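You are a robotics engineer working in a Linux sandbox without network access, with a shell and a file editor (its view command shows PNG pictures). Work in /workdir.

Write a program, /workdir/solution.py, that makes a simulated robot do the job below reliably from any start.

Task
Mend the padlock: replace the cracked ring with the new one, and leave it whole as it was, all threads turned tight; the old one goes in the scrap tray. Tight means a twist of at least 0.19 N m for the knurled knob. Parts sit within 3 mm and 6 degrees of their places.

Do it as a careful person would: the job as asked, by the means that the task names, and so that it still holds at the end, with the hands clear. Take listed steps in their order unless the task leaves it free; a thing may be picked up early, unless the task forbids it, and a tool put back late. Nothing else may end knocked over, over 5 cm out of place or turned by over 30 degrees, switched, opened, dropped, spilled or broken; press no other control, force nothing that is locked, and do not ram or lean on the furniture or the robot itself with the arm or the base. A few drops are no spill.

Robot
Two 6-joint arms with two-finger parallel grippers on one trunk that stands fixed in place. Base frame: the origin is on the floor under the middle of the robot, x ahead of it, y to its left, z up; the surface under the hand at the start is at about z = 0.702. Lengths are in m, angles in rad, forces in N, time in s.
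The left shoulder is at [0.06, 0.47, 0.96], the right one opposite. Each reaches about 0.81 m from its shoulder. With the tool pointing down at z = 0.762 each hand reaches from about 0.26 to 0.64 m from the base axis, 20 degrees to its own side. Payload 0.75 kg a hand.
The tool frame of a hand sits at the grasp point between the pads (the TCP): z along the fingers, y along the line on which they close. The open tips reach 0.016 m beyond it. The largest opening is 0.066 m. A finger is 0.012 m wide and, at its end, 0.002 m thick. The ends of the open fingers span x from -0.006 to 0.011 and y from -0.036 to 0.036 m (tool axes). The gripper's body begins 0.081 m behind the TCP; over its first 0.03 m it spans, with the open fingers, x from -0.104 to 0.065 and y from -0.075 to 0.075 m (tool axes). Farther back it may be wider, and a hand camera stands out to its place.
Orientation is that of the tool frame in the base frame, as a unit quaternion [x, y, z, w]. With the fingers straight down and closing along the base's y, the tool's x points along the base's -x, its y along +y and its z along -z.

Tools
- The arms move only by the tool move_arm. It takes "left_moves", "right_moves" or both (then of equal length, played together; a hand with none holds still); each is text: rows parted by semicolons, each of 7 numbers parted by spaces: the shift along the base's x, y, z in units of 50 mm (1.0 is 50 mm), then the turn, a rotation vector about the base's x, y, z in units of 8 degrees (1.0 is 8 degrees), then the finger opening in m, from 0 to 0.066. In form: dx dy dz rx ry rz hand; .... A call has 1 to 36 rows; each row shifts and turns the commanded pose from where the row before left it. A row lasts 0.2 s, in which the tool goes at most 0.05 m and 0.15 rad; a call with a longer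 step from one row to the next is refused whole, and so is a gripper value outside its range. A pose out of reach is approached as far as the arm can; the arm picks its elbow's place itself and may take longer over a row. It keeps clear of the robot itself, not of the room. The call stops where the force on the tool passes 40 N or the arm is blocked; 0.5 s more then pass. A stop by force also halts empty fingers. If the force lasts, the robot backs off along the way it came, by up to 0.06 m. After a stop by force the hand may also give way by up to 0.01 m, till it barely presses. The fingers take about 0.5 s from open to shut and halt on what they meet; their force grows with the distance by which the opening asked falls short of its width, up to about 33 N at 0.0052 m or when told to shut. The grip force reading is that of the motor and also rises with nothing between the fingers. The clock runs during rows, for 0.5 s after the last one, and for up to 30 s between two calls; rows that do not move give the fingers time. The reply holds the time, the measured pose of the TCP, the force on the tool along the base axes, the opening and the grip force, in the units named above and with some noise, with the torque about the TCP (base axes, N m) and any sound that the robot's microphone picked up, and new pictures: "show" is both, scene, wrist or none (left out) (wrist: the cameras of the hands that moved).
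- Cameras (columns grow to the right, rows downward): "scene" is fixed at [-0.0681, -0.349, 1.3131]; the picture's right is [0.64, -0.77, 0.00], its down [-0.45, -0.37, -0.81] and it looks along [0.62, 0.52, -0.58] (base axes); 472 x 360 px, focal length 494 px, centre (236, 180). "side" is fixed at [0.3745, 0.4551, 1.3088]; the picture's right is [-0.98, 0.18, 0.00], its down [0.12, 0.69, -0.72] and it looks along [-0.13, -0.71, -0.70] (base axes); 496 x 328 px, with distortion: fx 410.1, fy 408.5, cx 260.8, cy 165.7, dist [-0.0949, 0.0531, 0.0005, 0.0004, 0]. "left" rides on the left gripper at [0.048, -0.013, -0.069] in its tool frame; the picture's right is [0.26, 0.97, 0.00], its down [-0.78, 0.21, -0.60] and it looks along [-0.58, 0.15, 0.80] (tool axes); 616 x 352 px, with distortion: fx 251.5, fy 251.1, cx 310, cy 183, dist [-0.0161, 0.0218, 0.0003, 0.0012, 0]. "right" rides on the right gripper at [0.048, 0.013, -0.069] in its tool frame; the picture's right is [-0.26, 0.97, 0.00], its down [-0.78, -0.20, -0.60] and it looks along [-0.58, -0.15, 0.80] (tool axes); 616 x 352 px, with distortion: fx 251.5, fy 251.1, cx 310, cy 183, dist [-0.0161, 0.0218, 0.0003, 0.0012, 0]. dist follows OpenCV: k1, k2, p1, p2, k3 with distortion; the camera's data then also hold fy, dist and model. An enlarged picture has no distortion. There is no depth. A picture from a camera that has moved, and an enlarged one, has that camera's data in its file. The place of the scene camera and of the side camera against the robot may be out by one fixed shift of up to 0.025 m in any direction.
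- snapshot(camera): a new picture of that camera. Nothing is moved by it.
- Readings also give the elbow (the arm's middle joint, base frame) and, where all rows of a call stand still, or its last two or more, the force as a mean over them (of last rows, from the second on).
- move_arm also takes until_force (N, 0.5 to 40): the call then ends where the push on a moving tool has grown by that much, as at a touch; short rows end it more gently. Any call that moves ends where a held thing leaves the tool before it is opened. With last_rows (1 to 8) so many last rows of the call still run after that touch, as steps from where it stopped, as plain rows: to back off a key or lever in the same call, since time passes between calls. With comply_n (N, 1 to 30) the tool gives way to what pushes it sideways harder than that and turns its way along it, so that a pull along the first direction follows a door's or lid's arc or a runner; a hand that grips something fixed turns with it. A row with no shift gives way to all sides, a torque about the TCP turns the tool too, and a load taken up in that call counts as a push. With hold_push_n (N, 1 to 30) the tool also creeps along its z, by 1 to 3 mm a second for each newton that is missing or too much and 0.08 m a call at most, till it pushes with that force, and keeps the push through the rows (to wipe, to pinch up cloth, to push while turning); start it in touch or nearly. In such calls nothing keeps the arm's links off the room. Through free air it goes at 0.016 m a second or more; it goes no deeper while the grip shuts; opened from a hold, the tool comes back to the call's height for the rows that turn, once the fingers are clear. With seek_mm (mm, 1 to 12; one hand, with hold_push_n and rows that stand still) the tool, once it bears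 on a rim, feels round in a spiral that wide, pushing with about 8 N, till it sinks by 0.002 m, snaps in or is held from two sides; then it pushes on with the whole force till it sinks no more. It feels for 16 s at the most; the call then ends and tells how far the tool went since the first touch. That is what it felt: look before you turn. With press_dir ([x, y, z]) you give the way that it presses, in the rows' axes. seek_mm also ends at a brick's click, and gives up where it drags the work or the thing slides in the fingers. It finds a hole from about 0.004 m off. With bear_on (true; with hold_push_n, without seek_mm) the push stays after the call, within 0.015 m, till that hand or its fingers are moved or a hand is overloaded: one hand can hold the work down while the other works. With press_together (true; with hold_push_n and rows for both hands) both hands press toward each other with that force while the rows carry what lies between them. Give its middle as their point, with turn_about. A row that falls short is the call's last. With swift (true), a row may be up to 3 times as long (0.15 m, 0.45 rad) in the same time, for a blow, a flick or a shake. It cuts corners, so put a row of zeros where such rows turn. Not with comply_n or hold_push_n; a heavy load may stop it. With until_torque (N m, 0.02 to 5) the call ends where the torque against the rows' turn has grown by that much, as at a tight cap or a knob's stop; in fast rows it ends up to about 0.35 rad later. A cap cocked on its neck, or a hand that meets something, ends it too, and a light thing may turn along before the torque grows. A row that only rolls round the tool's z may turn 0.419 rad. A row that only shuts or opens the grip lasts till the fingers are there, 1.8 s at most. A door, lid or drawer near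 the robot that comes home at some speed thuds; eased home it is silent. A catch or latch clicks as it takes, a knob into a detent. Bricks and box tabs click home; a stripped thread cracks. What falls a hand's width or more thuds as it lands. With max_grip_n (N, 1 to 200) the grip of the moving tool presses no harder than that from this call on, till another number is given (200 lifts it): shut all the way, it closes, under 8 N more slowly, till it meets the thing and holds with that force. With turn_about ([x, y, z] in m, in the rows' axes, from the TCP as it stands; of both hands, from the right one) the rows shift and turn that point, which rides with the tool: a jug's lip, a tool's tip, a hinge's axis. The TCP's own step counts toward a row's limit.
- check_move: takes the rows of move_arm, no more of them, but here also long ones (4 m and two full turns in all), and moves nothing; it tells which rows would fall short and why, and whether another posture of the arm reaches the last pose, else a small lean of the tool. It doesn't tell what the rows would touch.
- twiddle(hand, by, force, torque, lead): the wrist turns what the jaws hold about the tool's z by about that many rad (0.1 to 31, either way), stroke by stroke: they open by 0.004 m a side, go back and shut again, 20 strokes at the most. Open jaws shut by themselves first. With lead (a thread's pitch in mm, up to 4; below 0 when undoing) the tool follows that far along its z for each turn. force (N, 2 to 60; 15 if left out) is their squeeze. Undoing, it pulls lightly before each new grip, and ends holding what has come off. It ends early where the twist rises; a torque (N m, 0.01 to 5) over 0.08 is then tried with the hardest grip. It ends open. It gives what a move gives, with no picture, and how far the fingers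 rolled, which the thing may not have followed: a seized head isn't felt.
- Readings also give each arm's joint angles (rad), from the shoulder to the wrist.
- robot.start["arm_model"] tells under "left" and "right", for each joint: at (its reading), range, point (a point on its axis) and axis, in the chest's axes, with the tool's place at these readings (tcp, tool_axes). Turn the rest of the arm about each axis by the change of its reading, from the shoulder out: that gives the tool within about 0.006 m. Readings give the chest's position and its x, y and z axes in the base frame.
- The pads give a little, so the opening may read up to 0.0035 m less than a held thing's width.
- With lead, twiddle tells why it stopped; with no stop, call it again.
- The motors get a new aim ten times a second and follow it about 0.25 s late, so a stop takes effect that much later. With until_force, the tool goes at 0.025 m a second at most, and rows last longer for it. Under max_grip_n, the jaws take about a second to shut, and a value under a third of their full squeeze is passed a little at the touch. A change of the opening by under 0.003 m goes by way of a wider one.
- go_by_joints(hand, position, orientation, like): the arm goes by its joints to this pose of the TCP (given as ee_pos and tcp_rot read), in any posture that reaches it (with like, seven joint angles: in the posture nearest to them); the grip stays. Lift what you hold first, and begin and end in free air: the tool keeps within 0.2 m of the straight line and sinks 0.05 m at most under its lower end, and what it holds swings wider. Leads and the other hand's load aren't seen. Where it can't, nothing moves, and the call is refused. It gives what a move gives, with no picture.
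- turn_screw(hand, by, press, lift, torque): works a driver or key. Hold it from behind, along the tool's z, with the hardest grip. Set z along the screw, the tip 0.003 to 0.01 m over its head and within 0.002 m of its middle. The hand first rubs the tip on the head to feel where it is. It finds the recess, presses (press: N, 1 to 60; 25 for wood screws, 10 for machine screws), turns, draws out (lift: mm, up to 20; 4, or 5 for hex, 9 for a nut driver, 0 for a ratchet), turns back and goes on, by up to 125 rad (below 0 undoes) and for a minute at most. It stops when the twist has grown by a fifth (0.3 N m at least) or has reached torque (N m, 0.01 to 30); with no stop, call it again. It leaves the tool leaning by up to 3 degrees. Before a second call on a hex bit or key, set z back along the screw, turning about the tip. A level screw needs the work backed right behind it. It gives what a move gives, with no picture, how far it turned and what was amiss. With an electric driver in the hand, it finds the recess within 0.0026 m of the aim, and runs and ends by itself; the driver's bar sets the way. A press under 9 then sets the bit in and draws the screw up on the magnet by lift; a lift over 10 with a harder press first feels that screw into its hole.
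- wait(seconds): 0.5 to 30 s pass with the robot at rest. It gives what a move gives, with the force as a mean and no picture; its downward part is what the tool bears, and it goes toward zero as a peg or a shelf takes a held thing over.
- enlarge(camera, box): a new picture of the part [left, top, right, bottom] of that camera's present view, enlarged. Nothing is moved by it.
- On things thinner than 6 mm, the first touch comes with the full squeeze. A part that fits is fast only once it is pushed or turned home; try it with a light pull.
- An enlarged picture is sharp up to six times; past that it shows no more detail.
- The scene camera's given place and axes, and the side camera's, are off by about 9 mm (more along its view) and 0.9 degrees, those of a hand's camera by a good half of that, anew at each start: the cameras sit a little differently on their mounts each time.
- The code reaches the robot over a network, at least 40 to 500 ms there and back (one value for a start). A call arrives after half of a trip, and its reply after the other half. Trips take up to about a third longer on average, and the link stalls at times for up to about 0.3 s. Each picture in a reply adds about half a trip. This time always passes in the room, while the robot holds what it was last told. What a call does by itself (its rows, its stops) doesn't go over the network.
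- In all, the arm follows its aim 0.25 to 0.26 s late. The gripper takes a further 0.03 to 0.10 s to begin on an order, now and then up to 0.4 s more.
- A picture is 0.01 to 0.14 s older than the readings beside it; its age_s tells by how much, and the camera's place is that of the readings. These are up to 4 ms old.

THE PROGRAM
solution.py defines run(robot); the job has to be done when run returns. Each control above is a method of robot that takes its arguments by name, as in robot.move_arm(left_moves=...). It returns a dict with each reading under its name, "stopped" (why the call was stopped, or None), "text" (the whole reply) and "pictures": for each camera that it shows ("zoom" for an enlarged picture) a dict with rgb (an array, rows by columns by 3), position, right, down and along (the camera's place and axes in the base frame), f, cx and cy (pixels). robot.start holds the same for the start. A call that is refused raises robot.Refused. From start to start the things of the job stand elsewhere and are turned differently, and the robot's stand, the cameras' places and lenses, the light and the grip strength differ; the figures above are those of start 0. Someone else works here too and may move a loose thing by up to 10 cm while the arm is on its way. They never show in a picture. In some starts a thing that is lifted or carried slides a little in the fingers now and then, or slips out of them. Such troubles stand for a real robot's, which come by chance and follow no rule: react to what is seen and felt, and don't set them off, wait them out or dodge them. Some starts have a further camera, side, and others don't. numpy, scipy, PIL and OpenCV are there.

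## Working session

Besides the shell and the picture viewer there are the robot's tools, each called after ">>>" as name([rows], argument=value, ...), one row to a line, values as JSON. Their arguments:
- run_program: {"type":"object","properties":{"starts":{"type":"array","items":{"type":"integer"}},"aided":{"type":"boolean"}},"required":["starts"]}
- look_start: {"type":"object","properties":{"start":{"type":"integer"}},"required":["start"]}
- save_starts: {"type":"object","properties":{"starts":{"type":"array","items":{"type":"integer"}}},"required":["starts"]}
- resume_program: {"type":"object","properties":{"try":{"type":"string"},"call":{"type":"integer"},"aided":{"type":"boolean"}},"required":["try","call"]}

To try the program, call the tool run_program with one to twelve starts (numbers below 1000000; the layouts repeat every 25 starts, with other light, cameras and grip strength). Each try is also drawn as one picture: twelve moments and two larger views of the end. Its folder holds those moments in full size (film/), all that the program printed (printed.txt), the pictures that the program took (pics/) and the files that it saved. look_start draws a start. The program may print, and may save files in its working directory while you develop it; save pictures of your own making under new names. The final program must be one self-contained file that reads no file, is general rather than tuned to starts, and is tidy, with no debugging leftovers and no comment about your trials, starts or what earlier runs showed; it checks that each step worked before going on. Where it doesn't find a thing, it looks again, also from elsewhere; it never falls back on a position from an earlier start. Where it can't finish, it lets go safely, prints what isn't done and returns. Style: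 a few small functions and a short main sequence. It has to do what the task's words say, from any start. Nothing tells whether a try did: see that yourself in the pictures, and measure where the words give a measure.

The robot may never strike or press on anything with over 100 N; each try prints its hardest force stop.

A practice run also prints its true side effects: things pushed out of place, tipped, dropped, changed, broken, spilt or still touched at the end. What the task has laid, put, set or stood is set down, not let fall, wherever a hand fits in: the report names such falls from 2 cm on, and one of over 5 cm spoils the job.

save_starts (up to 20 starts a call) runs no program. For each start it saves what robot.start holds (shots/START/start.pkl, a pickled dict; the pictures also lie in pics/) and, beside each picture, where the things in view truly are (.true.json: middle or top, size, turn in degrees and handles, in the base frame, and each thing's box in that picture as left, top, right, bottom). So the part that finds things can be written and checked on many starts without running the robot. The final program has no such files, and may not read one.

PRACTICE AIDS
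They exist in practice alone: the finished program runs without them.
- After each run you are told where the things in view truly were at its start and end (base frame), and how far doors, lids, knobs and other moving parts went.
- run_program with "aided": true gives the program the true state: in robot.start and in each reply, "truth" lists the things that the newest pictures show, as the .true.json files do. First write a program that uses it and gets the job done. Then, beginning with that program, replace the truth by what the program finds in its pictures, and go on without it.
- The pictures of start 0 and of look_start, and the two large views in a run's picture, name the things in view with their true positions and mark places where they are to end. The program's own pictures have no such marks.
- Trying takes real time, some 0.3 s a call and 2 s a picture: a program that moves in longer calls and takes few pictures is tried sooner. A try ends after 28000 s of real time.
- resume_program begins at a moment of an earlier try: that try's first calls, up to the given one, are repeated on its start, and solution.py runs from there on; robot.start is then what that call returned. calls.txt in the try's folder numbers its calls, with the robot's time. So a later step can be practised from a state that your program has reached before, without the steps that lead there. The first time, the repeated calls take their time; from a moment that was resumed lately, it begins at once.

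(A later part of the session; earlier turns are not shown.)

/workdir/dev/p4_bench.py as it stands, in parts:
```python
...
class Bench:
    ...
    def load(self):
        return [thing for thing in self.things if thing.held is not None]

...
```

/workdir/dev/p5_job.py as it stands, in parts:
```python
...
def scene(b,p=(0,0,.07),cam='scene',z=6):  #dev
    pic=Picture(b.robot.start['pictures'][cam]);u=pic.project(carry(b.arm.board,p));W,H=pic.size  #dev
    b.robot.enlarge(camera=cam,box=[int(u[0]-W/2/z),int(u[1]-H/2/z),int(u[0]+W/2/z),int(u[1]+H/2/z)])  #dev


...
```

```bash
cd /workdir && cat dev/p5_job.py; cat dev/devhead.py dev/devtail.py dev/ed.py mk.sh
```

```text
# ---------------------------------------------------------------- handling

GAPE = 14 * MM          # how much wider than a thing the fingers come down round it
RELEASE = 6 * MM        # and how much wider they open to let it go
PLATE_WEIGHT = 1.7      # N


def easiest(bench, thing, tools, cost, gape):
    """The first pose of the cheapest row of tool poses at all of which the hand fits, or None."""
    cost = cost + 0.02 * norm(tools[:, 0] - bench.arm.tool, axis=(1, 2))
    for row in tools[np.argsort(cost)[:min(np.isfinite(cost).sum(), 500)]]:
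        if all(bench.fits(tool, thing, gape) for tool in row):
            return row[0]
    return None


def choose_grasp(bench, thing, to_seat):
    """Tool pose in which to take a thing; if it is to go on the padlock, one that also suits its seat, if there is one."""
    for places in ([thing.pose, raised(thing.seat, 2 * MM)], [thing.pose])[not to_seat:]:
        tools = np.array(places) @ thing.grasps[:, None]
        cost = bench.arm.effort(tools).sum(axis=1) - 1.5 * lean(thing.grasps)
        for gape in (GAPE, RELEASE):
            tool = easiest(bench, thing, tools, cost, gape)
            if tool is not None:
                bench.arm.grip = thing.shape.size[1] + gape
                return tool
    raise Trouble('the %s cannot be reached' % thing.name)


def approach(bench, thing, choose):
    """Hover over the tool pose that choose gives and look at the thing, till that pose stays as it is."""
    for looks in range(4):
        tool = choose()
        if looks and norm(gap(bench.arm.tool, raised(tool, HOVER)) * [1, 1, .2, .03, .03, .03]) < 0.012:
            return tool
        bench.travel(raised(tool, HOVER))
        bench.inspect(thing)
    raise Trouble('the %s is not seen clearly' % thing.name)


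def take_hold(bench, thing):
    """Note the thing as held, if the shut fingers stand as far apart as it is wide."""
    if abs(bench.arm.opening - thing.shape.size[1]) > 4.5 * MM:
        raise Trouble('the fingers missed the %s' % thing.name)
    thing.held = inv(bench.arm.tool) @ thing.pose
    thing.held[1, 3], bench.arm.burden = 0, PLATE_WEIGHT * (thing is bench.plate)


def lift(bench, thing):
    bench.arm.glide(raised(bench.arm.tool, HOVER), 0.03)
    NOTE('lifted', pull=bench.arm.pull)  #dev
    bench.inspect(thing)


def pick(bench, thing, to_seat=False):
    """Take a thing and lift it clear, unless it is in the hand already."""
    if thing.held is None:
        tool = approach(bench, thing, lambda: choose_grasp(bench, thing, to_seat))
        NOTE('pick', T=thing.pose, tool=tool)  #dev
        bench.arm.settle(raised(tool, thing.shape.size[2] + 3 * MM), 2 * MM)
        bench.arm.settle(tool, level=1.3 * MM)
        bench.arm.set_grip(0)
        take_hold(bench, thing)
        lift(bench, thing)


def let_go(bench, thing):
    """Open the fingers, draw back, and see where the thing has come to lie."""
    arm = bench.arm
    thing.pose, thing.held = arm.tool @ thing.held, None
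    arm.set_grip(arm.opening + RELEASE)
    arm.glide(raised(arm.tool, HOVER))
    bench.inspect(thing)


def stances(thing):
    """Poses in which the hand can stand the held thing on the origin."""
    poses = np.array([spun(yaw) @ pitched(tilt) @ DOWN @ thing.held for yaw in ABOUT for tilt in np.arange(-45, 50, 5) * DEG])
    poses[:, :3, 3] = np.outer((poses[:, 2, :3] @ thing.shape.points.T).min(axis=1), [0, 0, -1])
    return poses


def choose_place(bench, thing, places, cost, gape):
    """Tool pose that brings the held thing, as upright as may be, to the best of the given poses."""
    tools = places @ inv(thing.held)
    tool = easiest(bench, thing, tools.reshape(-1, 1, 4, 4), (cost + bench.arm.effort(tools) + 5 * lean(places)).ravel(), gape)
    if tool is None:
        raise Trouble('there is no room to set the %s down' % thing.name)
    return tool


def set_down(bench, thing, tool):
    NOTE('set down', T=tool @ thing.held, tool=tool)  #dev
    bench.arm.settle(raised(tool, 22 * MM), 2 * MM, 4 * MM)
    bench.arm.glide(raised(tool, 8 * MM))
    if bench.arm.lower(raised(tool, -MM)) > 8 * MM:
        raise Trouble('something is under the %s' % thing.name)
    let_go(bench, thing)


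def lay_by(bench, thing):
    """Set the held thing down on a free part of the board."""
    cell, grid = 5 * MM, square(0.2, 5 * MM)
    room = np.minimum(distance(grid + [0, 0, cell], bench.bodies(thing) + [(TRAY, bench.tray.pose), GROUND[0]]),
                      (BOARD.size / 2 - abs(grid))[..., :2].min(axis=-1) + cell) - thing.shape.size[1] / 2
    spots = grid[::2, ::2][room[::2, ::2] > 8 * MM]
    places = np.array([pose(spot) for spot in spots])[:, None] @ stances(thing)
    ends = [places[..., :2, 3] + places[..., :2, 0] * side * np.diff(thing.shape.size[:2]) / 2 for side in (1, -1)]
    room = np.min([room[tuple(np.moveaxis(np.rint(end / cell).astype(int) + len(grid) // 2, -1, 0))] for end in ends], axis=0)
    cost = np.where(room > 8 * MM, 0.5 * ramp(room, 0.025, 0) + norm(spots, axis=1)[:, None], np.inf)
    tool = choose_place(bench, thing, places, cost, GAPE + RELEASE)
    bench.travel(raised(tool, HOVER))
    set_down(bench, thing, tool)


def slip_on(bench, thing, seat):
    """Lower the held thing over the spindle to its seat, feeling round in a spiral where it bears on something."""
    arm, left = bench.arm, STUD_TOP + thing.shape.size[2] / 2 - seat[2, 3] + MM
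    bench.travel(raised(seat, left + 16 * MM) @ inv(thing.held))
    bench.inspect(thing)
    for k in range(6):
        tool = pose(0.3 * MM * k * spun(2.4 * k)[:3, 0]) @ bench.frame @ seat @ inv(thing.held)
        arm.settle(raised(tool, left + 3.5 * MM), 0.7 * MM)
        left = arm.lower(tool)
        if left < 3 * MM:
            return
    bench.look(); scene(bench)  #dev
    raise Trouble('the %s does not go over the spindle' % thing.name)


def recover(bench):
    """After a trouble: see whether the hand still holds its load, and draw back."""
    arm = bench.arm
    for thing in bench.load:
        if abs(arm.opening - thing.shape.size[1]) > 4.5 * MM:
            thing.pose, thing.held, thing.lost = arm.tool @ thing.held, None, True
    if not bench.load:
        arm.set_grip(min(arm.opening + RELEASE, OPEN))
    arm.glide(raised(arm.tool, 0.05), free=False)
    arm.jump(arm.tool)


# ---------------------------------------------------------------- the thread

STROKE = 5.2                        # rad that the wrist rolls at a go
RISE = 1.25 * MM * STROKE / (2 * np.pi)
THREAD = 8 * MM                     # how far the knob runs on the spindle
TIGHT = 0.19 + 0.1                  # N m, with what the wrist's friction adds to the reading
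UPRIGHT = spread(*[.002] * 3, *[1e-4] * 3)


def on_spindle(knob):
    return knob.held is None and norm(gap(knob.pose, raised(knob.seat, THREAD / 2))[:3]) < THREAD and lean(knob.pose) < 0.2


def on_knob(bench, at, roll):
    """Tool pose that grips the upright knob at a place, the wrist rolled that far."""
    outward = at - bench.arm.shoulder
    return pose(at, [0, 0, np.arctan2(outward[1], outward[0]) + roll]) @ bench.knob.grasp


def reach_for_knob(bench, roll):
    """Bring the open fingers round the knob on the spindle, from afar or from the last grip."""
    arm, knob = bench.arm, bench.knob
    gripping, arm.grip, knob.pose = arm.grip == 0, KNOB.size[1] + GAPE, pose(knob.pose[:3, 3])
    if gripping:
        arm.roll(arm.inverse(on_knob(bench, knob.pose[:3, 3], roll))[5] - arm.q[5])
    else:
        bench.travel(raised(on_knob(bench, knob.pose[:3, 3], roll), 0.03))
    bench.inspect(knob, UPRIGHT)
    for height in (0.02, 0)[gripping:]:
        arm.settle(raised(on_knob(bench, knob.pose[:3, 3], roll), height), 1.2 * MM + height / 20, 2 * MM + height / 10)


def stroke(bench, way, **options):
    """Grip the knob afresh and roll it by one stroke: off for way 1, on for way -1."""
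    reach_for_knob(bench, -way * STROKE / 2)
    bench.arm.grip = 0
    bench.arm.roll(way * STROKE, **options)
    bench.knob.pose = raised(bench.knob.pose, way * RISE)


def comes_off(arm):
    """Pull lightly on the gripped knob; if the padlock's weight hangs on it, let it back."""
    start, aim = arm.tool, arm.aim
    for height in (5 * MM, 9 * MM):
        arm.glide(raised(start, height), free=False)
        NOTE('pull', step=gap(start, arm.tool), pull=arm.pull)  #dev
        if arm.pull > 4.6:
            arm.send(np.linspace(arm.aim, aim, 3))
            return False
    return True


def unscrew(bench, knob):
    for _ in range(12):
        stroke(bench, 1, max_grip_n=200)
        hold = inv(bench.arm.tool) @ knob.pose
        if knob.pose[2, 3] - knob.seat[2, 3] > THREAD - 1.5 * RISE and comes_off(bench.arm):
            knob.pose = bench.arm.tool @ hold
            take_hold(bench, knob)
            return lift(bench, knob)
    raise Trouble('the knob does not come off')


def start_thread(bench, knob):
    pick(bench, knob)
    if knob.lost or lean(knob.held) < 175 * DEG or abs(knob.held[0, 3] - MM) > 2.5 * MM:
        return lay_by(bench, knob)
    knob.held = pose(knob.held[:3, 3]) @ DOWN
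    slip_on(bench, knob, on_knob(bench, knob.seat[:3, 3] + [0, 0, THREAD], STROKE / 2) @ inv(knob.grasp))
    bench.arm.roll(-STROKE, pressing=True)
    knob.pose = bench.arm.tool @ knob.held
    NOTE('started', T=knob.pose)  #dev
    if not comes_off(bench.arm):
        knob.held = None


def run_down(bench, knob):
    """Turn the knob on with a light grip, slowly near its seat, till it bears."""
    for _ in range(11):
        left = knob.pose[2, 3] - knob.seat[2, 3]
        stroke(bench, -1, pace=0.41 if left > 2 * RISE else 0.15, until_torque=0.11, max_grip_n=15)
        if bench.arm.stopped:
            return


def tighten(bench):
    """Twist the knob on in small steps with the full grip; gives the largest twist that two readings in a row showed."""
    arm, twists = bench.arm, [0, 0]
    reach_for_knob(bench, 0.5)
    arm.set_grip(0)
    while len(twists) < 30 and min(twists[-2:]) < TIGHT + 0.02:
        arm.send([arm.aim - [0, 0, 0, 0, 0, .02]] * 2)
        twists.append(arm.twist)
    NOTE('twists', twists=twists)  #dev
    arm.set_grip(KNOB.size[1] + GAPE)
    arm.glide(raised(arm.tool, HOVER), free=False)
    return np.minimum(twists[1:], twists[:-1]).max()


# ---------------------------------------------------------------- the steps; each is repeated till it sees its work done

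def set_aside(bench, thing):
    bench.find(thing)
    if thing.held is None and distance(carry(thing.pose, thing.shape.points), bench.bodies(*bench.things)).min() > 0.01:
        return True
    if thing is bench.knob and on_spindle(thing):
        unscrew(bench, thing)
    pick(bench, thing)
    lay_by(bench, thing)


def scrap(bench, ring):
    def in_tray():
        return choose_place(bench, ring, pose(carry(tray.pose, [0, 0, -6 * MM])) @ stances(ring), 0, RELEASE)

    tray = bench.tray
    bench.find(ring)
    bench.find(tray)
    if ring.held is None and distance(ring.pose[:3, 3], [(TRAY, tray.pose)]) < 0:
        return True
    pick(bench, ring)
    set_down(bench, ring, approach(bench, tray, in_tray))


def fit_on(bench, thing):
    bench.find(thing)
    miss = gap(thing.pose, bench.frame @ thing.seat)
    NOTE('seated', miss=miss)  #dev
    if thing.held is None and norm(miss[:3]) < 2.5 * MM and norm(miss[3:]) < 4 * DEG:
        return True
    pick(bench, thing, to_seat=True)
    tool = thing.seat @ inv(thing.held)
    if thing.lost or np.isinf(bench.arm.effort(tool)) or not bench.fits(raised(tool, 3 * MM), thing, RELEASE):
        return lay_by(bench, thing)
    slip_on(bench, thing, thing.seat)
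    let_go(bench, thing)


def screw_on(bench, knob):
    bench.find(knob)
    if not on_spindle(knob):
        return start_thread(bench, knob)
    run_down(bench, knob)
    twist = tighten(bench)
    bench.inspect(knob, UPRIGHT)
    return twist >= TIGHT and norm(gap(knob.pose, bench.frame @ knob.seat)[:3]) < 2.5 * MM


def scene(b,p=(0,0,.07),cam='scene',z=6):  #dev
    pic=Picture(b.robot.start['pictures'][cam]);u=pic.project(carry(b.arm.board,p));W,H=pic.size  #dev
    b.robot.enlarge(camera=cam,box=[int(u[0]-W/2/z),int(u[1]-H/2/z),int(u[0]+W/2/z),int(u[1]+H/2/z)])  #dev


def persist(bench, step, thing):
    """Repeat a step till it finds its work done."""
    for _ in range(10):
        NOTE('STEP', step=step.__name__, thing=thing.name); SAVE(bench, step, thing)  #dev
        try:
            if step(bench, thing):
                return
        except Trouble as trouble:
            print('%s; trying again' % trouble)
            NOTE('TROUBLE', why=str(trouble))  #dev
            recover(bench)
    raise Trouble('no success with the %s' % thing.name)


def run(robot):
    bench = Bench(robot)
    if RESTORE(bench): bench.survey = lambda: 0  #dev
    bench.survey()
    for step, thing in ((set_aside, bench.knob), (set_aside, bench.plate), (scrap, bench.old),
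                        (fit_on, bench.new), (fit_on, bench.plate), (screw_on, bench.knob)):
        if SKIP(step, thing): continue  #dev
        persist(bench, step, thing)
import pickle, traceback
_LOG=[]
class Rec:
    def __init__(s,robot):
        s.robot=robot; s.start=robot.start; s.Refused=robot.Refused; s.resumed=robot.start['time']>1
        if s.resumed: s.start=pickle.load(open('/workdir/runs/%s/log.pkl'%open('/workdir/dev/resume.txt').read().split()[0],'rb'))[0][2]
        _LOG.append(('start',{},s.start))
    def __getattr__(s,n):
        f=getattr(s.robot,n)
        def g(**k):
            r=f(**k); _LOG.append((n,k,r)); return r
        return g
def NOTE(n,**k): _LOG.append(('note',k,{'text':n}))
def DEBUG(pic,pixels,good): _LOG.append(('dots',dict(pixels=pixels.astype('f'),good=good),{'text':''}))
def TRUTH(name):
    for n,k,r in _LOG[::-1]:
        for t in r.get('truth') or []:
            if t['name']==name: return t
_SKIP=[]
def _plain(d): return {k:v for k,v in d.items() if k not in('robot','lens','reply','shape','grasps','grasp','seat','arms','arm','things','knob','plate','old','new','tray','survey','views')}
def SAVE(b,step,thing):
    import copy
    views=[(T,dict(p.__dict__,bodies=[([x for x in _SHAPES()].index(s),P,m) for s,P,m in p.bodies])) for T,p in getattr(b,'views',[])]
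    _LOG.append(('dots0',dict(views=views,**copy.deepcopy(dict(step=(step.__name__,thing.name),bench=_plain(b.__dict__),arm=b.arm.name,arms=[_plain(a.__dict__) for a in b.arms],things=[_plain(t.__dict__) for t in b.things]))),{'text':''}))
def _SHAPES(): return [BOARD,POCKET,TRAY,RING,PLATE,KNOB]+TRAY_WALLS+FRAME+FINGERS+KNUCKLES
def RESTORE(b):
    if not b.robot.resumed: return False
    run,call=open('/workdir/dev/resume.txt').read().split();c=0;S=None
    L=pickle.load(open('/workdir/runs/%s/log.pkl'%run,'rb'));c=L[0][1].get('first',0)
    for n,k,r in L[1:]:
        if n not in('note','dots','dots0'): c+=1
        if n=='dots0' and c==int(call): S=k
    _LOG[0][1]['first']=int(call)
    b.__dict__.update(S['bench']);b.arm=[a for a in b.arms if a.name==S['arm']][0]
    for o,d in zip(b.arms+b.things,S['arms']+S['things']): o.__dict__.update({k:v for k,v in d.items() if k not in('sag','weight')})
    b.views=[]
    for T,d in S['views']:
        p=Picture.__new__(Picture);p.__dict__.update(d);p.bodies=[(_SHAPES()[i],P,m) for i,P,m in d['bodies']];b.views.append((T,p))
    _SKIP.append(S['step']);return True
def SKIP(step,thing):
    if _SKIP and _SKIP[0]==(step.__name__,thing.name): _SKIP.clear()
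    return bool(_SKIP)

_run=run
def run(robot):
    try: _run(Rec(robot))
    except Exception as e: print('CRASH',repr(e),[(f.name,f.lineno) for f in traceback.extract_tb(e.__traceback__)][2:])
    finally: pickle.dump(_LOG,open('log.pkl','wb'))
import glob
def F(n): return glob.glob('/workdir/dev/p%d_*.py'%n)[0]
def sub(n,a,b):
    s=open(F(n)).read();assert s.count(a)==1,(n,a,s.count(a));open(F(n),'w').write(s.replace(a,b))
def between(n,a,b,new):
    s=open(F(n)).read();assert s.count(a)==1,(n,a,s.count(a));i=s.index(a);j=s.index(b,i+1) if b else len(s);open(F(n),'w').write(s[:i]+new+s[j:])
#!/bin/bash
cd /workdir; cat dev/devhead.py dev/p[0-9]_*.py $@ dev/devtail.py > solution.py; python3 -m py_compile solution.py; date
```

```bash
cd /workdir && cat dev/off.py dev/mock.py dev/grab.py dev/log.py dev/util.py; ls dev dev/loc runs
```

```text
# offline helpers: load the program's parts with dev hooks
import sys,json;sys.path.insert(0,'/workdir/dev')
from util import *
DOTS=[];NOTES=[]
def NOTE(n,**k): NOTES.append((n,k))
def DEBUG(pic,pixels,good): DOTS.append((pic,pixels,good))
for f in sorted(glob.glob('/workdir/dev/p[0-9]_*.py')): exec(compile(open(f).read(),f,'exec'))
def draw(pic,dots=None,s=1):
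    im=cv2.resize(pic.rgb[...,::-1].astype(np.uint8),None,fx=s,fy=s)
    for p,px,good in (dots if dots is not None else [d for d in DOTS if d[0] is pic][-1:]):
        for u,g in zip(px,good): cv2.circle(im,tuple((((u+.5)*s-.5)*8).round().astype(int)),6,(0,255,0) if g else (0,0,255),-1,cv2.LINE_AA,3)
    return im
class Fake:
    def __init__(s,start): s.start=start
def truth(L,name,upto=None):
    for n,k,r in L[:upto][::-1]:
        for t in r.get('truth') or []:
            if t['name']==name: return t
def shot_truth(s):
    return {t['name']:t for f in sorted(glob.glob(f'/workdir/shots/{s}/pics/*.true.json')) for t in json.load(open(f))['things']}
def yaw(T): return np.degrees(np.arctan2(T[1,0],T[0,0]))
def fmt(T): return '%s yaw %.1f tilt %.1f'%(np.round(T[:3,3]*1000,1),yaw(T),np.degrees(lean(T)))
class Halt(BaseException): pass
class Replay:
    """plays a log back to the program; raises Halt after call `upto`"""
    Refused=RuntimeError
    def __init__(s,L,upto=None):
        s.start=L[0][2];s.calls=[e for e in L[1:] if e[0] not in('note','dots')];s.c=0;s.upto=upto or len(s.calls)
    def __getattr__(s,n):
        def g(**k):
            if s.c>=s.upto: raise Halt()
            m,kk,r=s.calls[s.c];s.c+=1
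            assert m==n,(s.c,m,n)
            return r
        return g
def overlay(pic,pieces,s=2):
    im=draw(pic,[],s)
    for sh,T in pieces:
        for u in pic.project(outline(pic,T,sh)[0]): cv2.circle(im,tuple((((u+.5)*s-.5)*8).round().astype(int)),7,(0,255,0),-1,cv2.LINE_AA,3)
    return im
def SAVE(*a): pass
def RESTORE(b): return False
def SKIP(*a): return False
def SH(): return [BOARD,POCKET,TRAY,RING,PLATE,KNOB]+TRAY_WALLS+FRAME+FINGERS+KNUCKLES
def problems(name):
    P=pickle.load(open('/workdir/dev/loc/%s.pkl'%name,'rb'))
    for p in P:
        d=p['pic'];pic=Picture.__new__(Picture);pic.__dict__.update(d);pic.rgb=d['rgb'].astype('f');pic.bodies=[(SH()[i],T,m) for i,T,m in d['bodies']];p['pic']=pic;p['name']=name
    return P
def crop(pic,pieces,at,half=70,s=4):
    im=overlay(pic,pieces,s);u=(pic.project(at)*s).astype(int)
    return cv2.getRectSubPix(im,(2*half*s,2*half*s),(float(u[0]),float(u[1])))
# kinematic mock: tests the planners on all layouts
exec(open('/workdir/dev/off.py').read())
import time
class M:
    Refused=RuntimeError
    def __init__(s,st): s.start=pickle.load(open(f'/workdir/shots/{st}/start.pkl','rb'))
def send(a,aims,**o):
    B.rows+=len(aims)+4
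    for q in aims:
        T=a.tool_at(q-a.sag);pts=hand_points(round(max(a.grip,a.opening),3))
        c=B.clearance(T,pts[pts[:,2]<-.004])
        if c<-.003: B.warn.add('hit %.0f'%(c*1000))
    if 'until_torque' in o and B.knob.pose[2,3]<.081: raise Trouble('seat')
    a.aim=aims[-1];a.read=a.aim-a.sag;a.opening=a.grip;a.reply={a.name+'_wrist_torque':[0,0,1]}
    if a.grip==0: a.opening=min(B.things,key=lambda t:norm(t.pose[:3,3]-a.tool[:3,3])-(t.held is not None)).shape.size[1]
def jump(a,T): a.aim=a.inverse(T)+a.sag;a.read=a.aim-a.sag
Arm.send=send;Arm.jump=jump;FRICTION=FRICTION*0
def inspect(b,t,doubt=None):
    b.bodies();b.rows+=2
    if t.held is None and doubt is None and t is not b.tray and not (t is b.new and norm(t.pose[:3,3]-b.ring0)<.001): t.pose=b.rest(t,t.pose)
    t.read=True
Bench.inspect=inspect;Bench.look=lambda b:None;scene=lambda *a,**k:None
def comes_off(b): return b.knob.held is None and b.knob.pose[2,3]>.088
def setup(st,rng=None):
    global B
    tr=shot_truth(st);B=b=Bench(M(st));b.rows=0;b.warn=set();c=np.array(tr['mending board']['centre']);c[2]=.712
    for a in b.arms:a.rough_board=pose(c)
    b.arm=min(b.arms,key=lambda a:norm(a.shoulder));b.arm.jump(hand([-.03,0,.15]))
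    for t,n in((b.new,'new ring'),(b.tray,'scrap tray')):
        p=tr[n]['centre']-c;d=np.where(abs(p[:2])-[.085,.17]==(abs(p[:2])-[.085,.17]).max(),np.sign(p[:2]),0)
        t.pose=pose(p,np.cross([0,0,1],[*d,0])*tr[n]['tilt']*DEG)@spun((tr[n]['yaw']+90*(t is b.new))*DEG);t.lost=False
    b.ring0=b.new.pose[:3,3].copy()
    return b
if __name__=='__main__':
  for st in [int(a) for a in sys.argv[1:]] or range(25):
    b=setup(st);NOTES.clear();t=time.time();out=''
    try:
        for step, thing in ((unscrew, b.knob), (set_aside, b.knob), (set_aside, b.plate), (scrap, b.old),(fit_on, b.new), (fit_on, b.plate), (start_thread, b.knob)): persist(b,step,thing)
    except Trouble as e: out='FAIL %s'%e
    s=' '.join('%s(%d,%d)%s'%(n[0],k['T'][0,3]*1000,k['T'][1,3]*1000,'/%d'%(180.5-lean(k['tool'])/DEG) if lean(k['tool'])<3.1 else '') for n,k in NOTES if n in('pick','set down'))
    print(st,b.arm.name[0],'%.1fs sim %ds'%(time.time()-t,b.rows*.2),s,out,b.warn or '')
# replay a run and pickle every locate() problem: grab.py RUN.START ...
import sys;sys.path.insert(0,'/workdir/dev')
from util import *
from off import Replay,Halt
for name in sys.argv[1:]:
    n,s=name.split('.');src=open('/workdir/runs/%03d_start%s/solution.py'%(int(n),s)).read()
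    G={'__name__':'x'};exec(src,G);L=load(name);R=Replay(L);R.resumed=False;out=[];G['print']=lambda *a:0
    loc=G['locate'];SH=G['_SHAPES']();init=G['Bench'].__init__
    def i2(b,r): init(b,r);G['B']=b
    G['Bench'].__init__=i2
    def l2(pic,shape,tries,*a):
        res=loc(pic,shape,tries,*a);tr={t['name']:t for t in R.calls[R.c-1][2].get('truth') or []}
        out.append(dict(c=R.c,pic=dict(pic.__dict__,rgb=pic.rgb.astype('f2'),bodies=[(SH.index(s),P,m) for s,P,m in pic.bodies]),shape=SH.index(shape),tries=tries,res=res,truth=tr,tool=G['B'].arm.tool,held=bool(G['B'].load)));return res
    G['locate']=l2
    try: G['_run'](R)
    except (Halt,Exception) as e: print(name,repr(e))
    pickle.dump(out,open('/workdir/dev/loc/%s.pkl'%name,'wb'))
import sys;sys.path.insert(0,'/workdir/dev')
from util import *
A=[a for a in sys.argv[1:] if a[0]!='-'];L=load(A[0]);lo,hi=(int(A[1]),int(A[2])) if len(A)>2 else (0,1e9);c=L[0][1].get('first',0)
std=('time','left_','right_','chest','left joints allow','right joints allow')
def f(k,v):
    if isinstance(v,np.ndarray) and v.shape==(4,4): return '%s yaw %.1f tilt %.1f'%(np.round(v[:3,3]*1000,1),np.degrees(np.arctan2(v[1,0],v[0,0])),np.degrees(np.arccos(np.clip(v[2,2],-1,1))))
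    if isinstance(v,np.ndarray) and v.shape==(6,) and k in('step','miss'): return '%s%s'%(np.round(v[:3]*1000,1),np.round(np.degrees(v[3:]),1))
    if isinstance(v,np.ndarray): return str(np.round(v*1000,1))
    if isinstance(v,float): return '%.4g'%v
    return str(v)
for n,k,r in L[1:]:
    if n not in('note','dots'): c+=1
    if not lo<=c<=hi or n=='dots': continue
    if n=='note':
        if '-q' in sys.argv and r['text'] in('settle','board'): continue
        print(c,'  #',r['text'],' '.join('%s=%s'%(a,f(a,b)) for a,b in k.items()))
    elif 'time' in r:
        h='left' if 'left_moves' in k or k.get('hand')=='left' else 'right' if 'right_moves' in k or k.get('hand')=='right' else h
        extra=[l for l in r['text'].split('\n') if not l.startswith(std)]
        if '-m' in sys.argv or extra or r['stopped']: print(c,n,r['time'],h[0],r[h+'_ee_pos'],'F',r.get(h+'_mean force',r[h+'_force']),'M',r[h+'_wrist_torque'],'g',r[h+'_opening'],r[h+'_grip_force'],'j3 %.2f j6 %.2f'%(r[h+'_joint angles'][3],r[h+'_joint angles'][6]),r['stopped'] or '',extra or '')
    if '-t' in sys.argv and r.get('pictures'):
        print(c,'     T',' | '.join('%s %s %s/%s'%(t['name'].split()[-1 if t['name'][0] in 'kepms' else 0],t['centre'],t['yaw'],t['tilt']) for t in r.get('truth',[]) if t['name'] in('knurled knob','end plate','new ring','cracked ring','padlock frame')))
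import pickle,numpy as np,cv2,glob
from scipy.spatial.transform import Rotation as Rot
np.set_printoptions(precision=4,suppress=True,linewidth=220)
J=[0,1,3,4,5,6]
def load(n,keep=False):
    n=str(n).split('.');f=glob.glob('/workdir/runs/%03d_%s/log.pkl'%(int(n[0]),'start'+n[1] if n[1:] else '*'))[0]; return [e for e in pickle.load(open(f,'rb')) if keep or e[0]!='dots0']
def fk(m,q,jac=False):
    R=np.eye(3);t=np.array([0,0,.96]);ax=[];pt=[]
    for a,j in zip(q,J):
        p=np.array(m['point'][j]);x=np.array(m['axis'][j]);x=x/np.linalg.norm(x)
        ax.append(R@x);pt.append(R@p+t)
        r=Rot.from_rotvec(x*(a-m['at'][j])).as_matrix()
        t=t+R@(p-r@p);R=R@r
    P=R@m['tcp']+t;Rt=Rot.from_matrix(R@np.array(m['tool_axes']).T).as_matrix()
    if jac: return P,Rt,np.array([np.r_[np.cross(a,P-p),a] for a,p in zip(ax,pt)]).T
    return P,Rt
def ik(m,p,R,q):
    q=np.array(q,float)
    for i in range(30):
        P,Rt,Jc=fk(m,q,True)
        e=np.r_[p-P,Rot.from_matrix(R@Rt.T).as_rotvec()]
        q+=np.linalg.solve(Jc.T@Jc+1e-7*np.eye(6),Jc.T@e)
        if abs(e).max()<1e-7:break
    return q

def tile(T,n,out='/workdir/v/a.png',sc=1):
    H=max(t.shape[0] for t in T);W=max(t.shape[1] for t in T);U=[]
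    for t in T:
        u=np.zeros((H,W,3),np.uint8);u[:t.shape[0],:t.shape[1]]=t if t.ndim==3 else t[...,None];U.append(u)
    while len(U)%n:U.append(U[0]*0)
    im=np.vstack([np.hstack(U[i:i+n]) for i in range(0,len(U),n)])
    cv2.imwrite(out,cv2.resize(im,None,fx=sc,fy=sc,interpolation=cv2.INTER_AREA if sc<1 else cv2.INTER_LINEAR))
def label(im,s):
    im=np.ascontiguousarray(im);cv2.putText(im,str(s),(5,18),0,.6,(0,255,255),2);return im
def scatter(x,y,c=None,title='',xr=None,yr=None,W=370,H=300):
    im=np.full((H,W,3),255,np.uint8);x=np.array(x,float);y=np.array(y,float)
    xr=xr or (x.min()-1e-9,x.max());yr=yr or (y.min()-1e-9,y.max())
    X=lambda v:int(30+(v-xr[0])/(xr[1]-xr[0])*(W-40));Y=lambda v:int(H-20-(v-yr[0])/(yr[1]-yr[0])*(H-40))
    for r,ax in((xr,0),(yr,1)):
        st=10**np.floor(np.log10((r[1]-r[0])/2));st*=5 if (r[1]-r[0])/st>16 else 2 if (r[1]-r[0])/st>8 else 1
        for v in np.arange(np.ceil(r[0]/st)*st,r[1]+1e-9,st):
            if ax: cv2.line(im,(30,Y(v)),(W-10,Y(v)),(210,)*3);cv2.putText(im,'%.3g'%v,(0,Y(v)+4),0,.38,(0,0,0))
            else: cv2.line(im,(X(v),20),(X(v),H-20),(210,)*3);cv2.putText(im,'%.3g'%v,(X(v)-8,H-5),0,.38,(0,0,0))
    col=cv2.applyColorMap((np.clip(np.zeros(len(x)) if c is None else c,0,1)*255).astype(np.uint8)[:,None],cv2.COLORMAP_JET)[:,0]
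    for a,b,k in zip(x,y,col): cv2.circle(im,(X(a),Y(b)),3,k.tolist(),-1)
    cv2.putText(im,title,(40,14),0,.5,(0,0,0));return im
dev:
T4.pkl
T4b.pkl
ba.py
c1.py
c2.py
c3.py
cal6.pkl
devhead.py
devtail.py
ed.py
exp2.py
exp3.py
exp4.py
exp5.py
exp_base.py
grab.py
jlog.py
loc
log.py
mock.py
off.py
old_core.py
p1_shapes.py
p2_vision.py
p3_arm.py
p4_bench.py
p5_job.py
resume.txt
rp.py
show.py
util.py
v10
v7
x1.py
x2.py
x3.py
x4.py

dev/loc:
18.0.pkl
18.1.pkl
18.2.pkl
18.20.pkl
18.22.pkl
18.7.pkl

runs:
003_start0
004_start2
005_start7
006_start0
006_start1
006_start11
006_start14
006_start18
006_start19
006_start20
006_start21
006_start23
006_start4
006_start6
006_start8
007_start3
007_start7
008_start2
008_start20
008_start3
008_start7
009_start2
010_start2
010_start20
010_start3
010_start7
011_start20
012_start20
013_start20
014_start20
015_start20
016_start20
017_start20
018_start0
018_start1
018_start2
018_start20
018_start22
018_start7
```

View /workdir/start0/pics/000_scene.png

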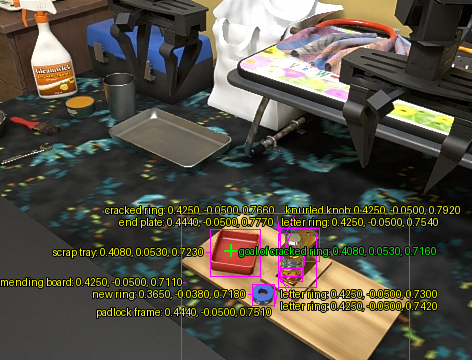

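```bash
cd /workdir && ls runs/018_start2 runs/018_start2/film; cat dev/c1.py dev/show.py; python3 - <<'E'
import json,glob
for t in json.load(open(glob.glob('/workdir/shots/0/pics/*scene.true.json')[0]))['things']: print(t)
E
```

```text
runs/018_start2:
calls.txt
film
film.png
log.pkl
pics
printed.txt
solution.py

runs/018_start2/film:
00_0s.png
01_27s.png
02_55s.png
03_76s.png
04_94s.png
05_120s.png
06_143s.png
07_180s.png
08_214s.png
09_252s.png
10_322s.png
11_374s.png
import sys;sys.path.insert(0,'/workdir/dev')
from show import *
T=[]
for a in sys.argv[1:]:
    if a[0]=='-': continue
    n,cs=a.split(':');P=pics(load(n))
    T+=[label(p[2],n+':'+str(p[0])) for p in P if str(p[0]) in cs.split(',')]
tile(T,2 if len(T)<5 else 3,sc=1.5 if len(T)<5 else 1)
import sys;sys.path.insert(0,'/workdir/dev')
from util import *
# usage: show.py run [first last] -> v/a.png of pictures with fit dots
def pics(L):
    out=[];c=L[0][1].get('first',0)
    for n,k,r in L:
        if n not in('note','dots','start'): c+=1
        if n!='start':
            for cam,p in (r.get('pictures') or {}).items(): out.append([c,cam,p['rgb'][:,:,::-1].copy()])
        if n=='dots' and out and '-n' not in sys.argv:
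            for u,g in zip(k['pixels'],k['good']): cv2.circle(out[-1][2],tuple((u*8).round().astype(int)),5,(0,255,0) if g else (0,0,255),-1,cv2.LINE_AA,3)
    return out
if __name__=='__main__':
    A=[a for a in sys.argv[1:] if a[0]!='-'];L=load(A[0]);P=pics(L)
    if len(A)==3: P=[p for p in P if int(A[1])<=p[0]<=int(A[2])]
    elif len(A)==2: P=[p for p in P if str(p[0]) in A[1].split(',')]
    T=[]
    for c,cam,im in P[:20]:
        t=np.zeros((360,616,3),np.uint8);t[:im.shape[0],:im.shape[1]]=im[:360,:616];cv2.putText(t,str(c),(5,18),0,.6,(0,255,255),2);T.append(t)
    n=1 if len(T)<2 else 2 if len(T)<5 else 3 if len(T)<16 else 4
    while len(T)%n:T.append(T[0]*0)
    im=np.vstack([np.hstack(T[i:i+n]) for i in range(0,len(T),n)])
    if n==4: im=cv2.resize(im,None,fx=.75,fy=.75,interpolation=cv2.INTER_AREA)
    cv2.imwrite('/workdir/v/a.png',im)
{'name': 'letter ring', 'centre': [0.425, -0.05, 0.73], 'size': [0.035, 0.035, 0.012], 'yaw': -90.0, 'tilt': 0, 'foot_top_z': [0.724, 0.736], 'box': [280, 268, 302, 281]}
{'name': 'letter ring', 'centre': [0.425, -0.05, 0.742], 'size': [0.035, 0.035, 0.012], 'yaw': -90.0, 'tilt': 0, 'foot_top_z': [0.736, 0.748], 'box': [280, 265, 303, 276]}
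{'name': 'letter ring', 'centre': [0.425, -0.05, 0.754], 'size': [0.035, 0.035, 0.012], 'yaw': -90.0, 'tilt': 0, 'foot_top_z': [0.748, 0.76], 'box': [281, 259, 303, 271]}
{'name': 'new ring', 'centre': [0.365, -0.038, 0.718], 'size': [0.035, 0.035, 0.012], 'yaw': 169.0, 'tilt': 0, 'foot_top_z': [0.712, 0.724], 'box': [252, 284, 274, 305]}
{'name': 'end plate', 'centre': [0.444, -0.05, 0.777], 'size': [0.036, 0.074, 0.008], 'yaw': -90.0, 'tilt': 0, 'foot_top_z': [0.773, 0.781], 'box': [280, 228, 319, 261]}
{'name': 'knurled knob', 'centre': [0.425, -0.05, 0.792], 'size': [0.027, 0.027, 0.022], 'yaw': -90.0, 'tilt': 0, 'foot_top_z': [0.781, 0.803], 'box': [285, 233, 303, 252]}
{'name': 'cracked ring', 'centre': [0.425, -0.05, 0.766], 'size': [0.035, 0.035, 0.012], 'yaw': -90.0, 'tilt': 0, 'foot_top_z': [0.76, 0.772], 'box': [281, 255, 304, 265]}
{'name': 'scrap', 'top': [0.408, 0.053, 0.716], 'size': [0.079, 0.069], 'yaw': -151.0}
{'name': 'scrap tray', 'centre': [0.408, 0.053, 0.723], 'size': [0.085, 0.075, 0.022], 'yaw': -151.0, 'tilt': 0, 'foot_top_z': [0.712, 0.734], 'box': [210, 229, 260, 276]}
{'name': 'padlock frame', 'centre': [0.444, -0.05, 0.751], 'size': [0.036, 0.074, 0.079], 'yaw': -90.0, 'tilt': 0, 'foot_top_z': [0.712, 0.791], 'box': [278, 233, 316, 287]}
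{'name': 'mending board', 'centre': [0.425, -0.05, 0.711], 'size': [0.34, 0.17, 0.019], 'yaw': -90.0, 'tilt': 0, 'foot_top_z': [0.702, 0.721], 'box': [181, 213, 409, 360]}
{'name': 'large screwdriver', 'centre': [0.791, -0.185, 0.955], 'size': [0.227, 0.029, 0.025], 'yaw': 96.0, 'tilt': 0, 'foot_top_z': [0.942, 0.967]}
```

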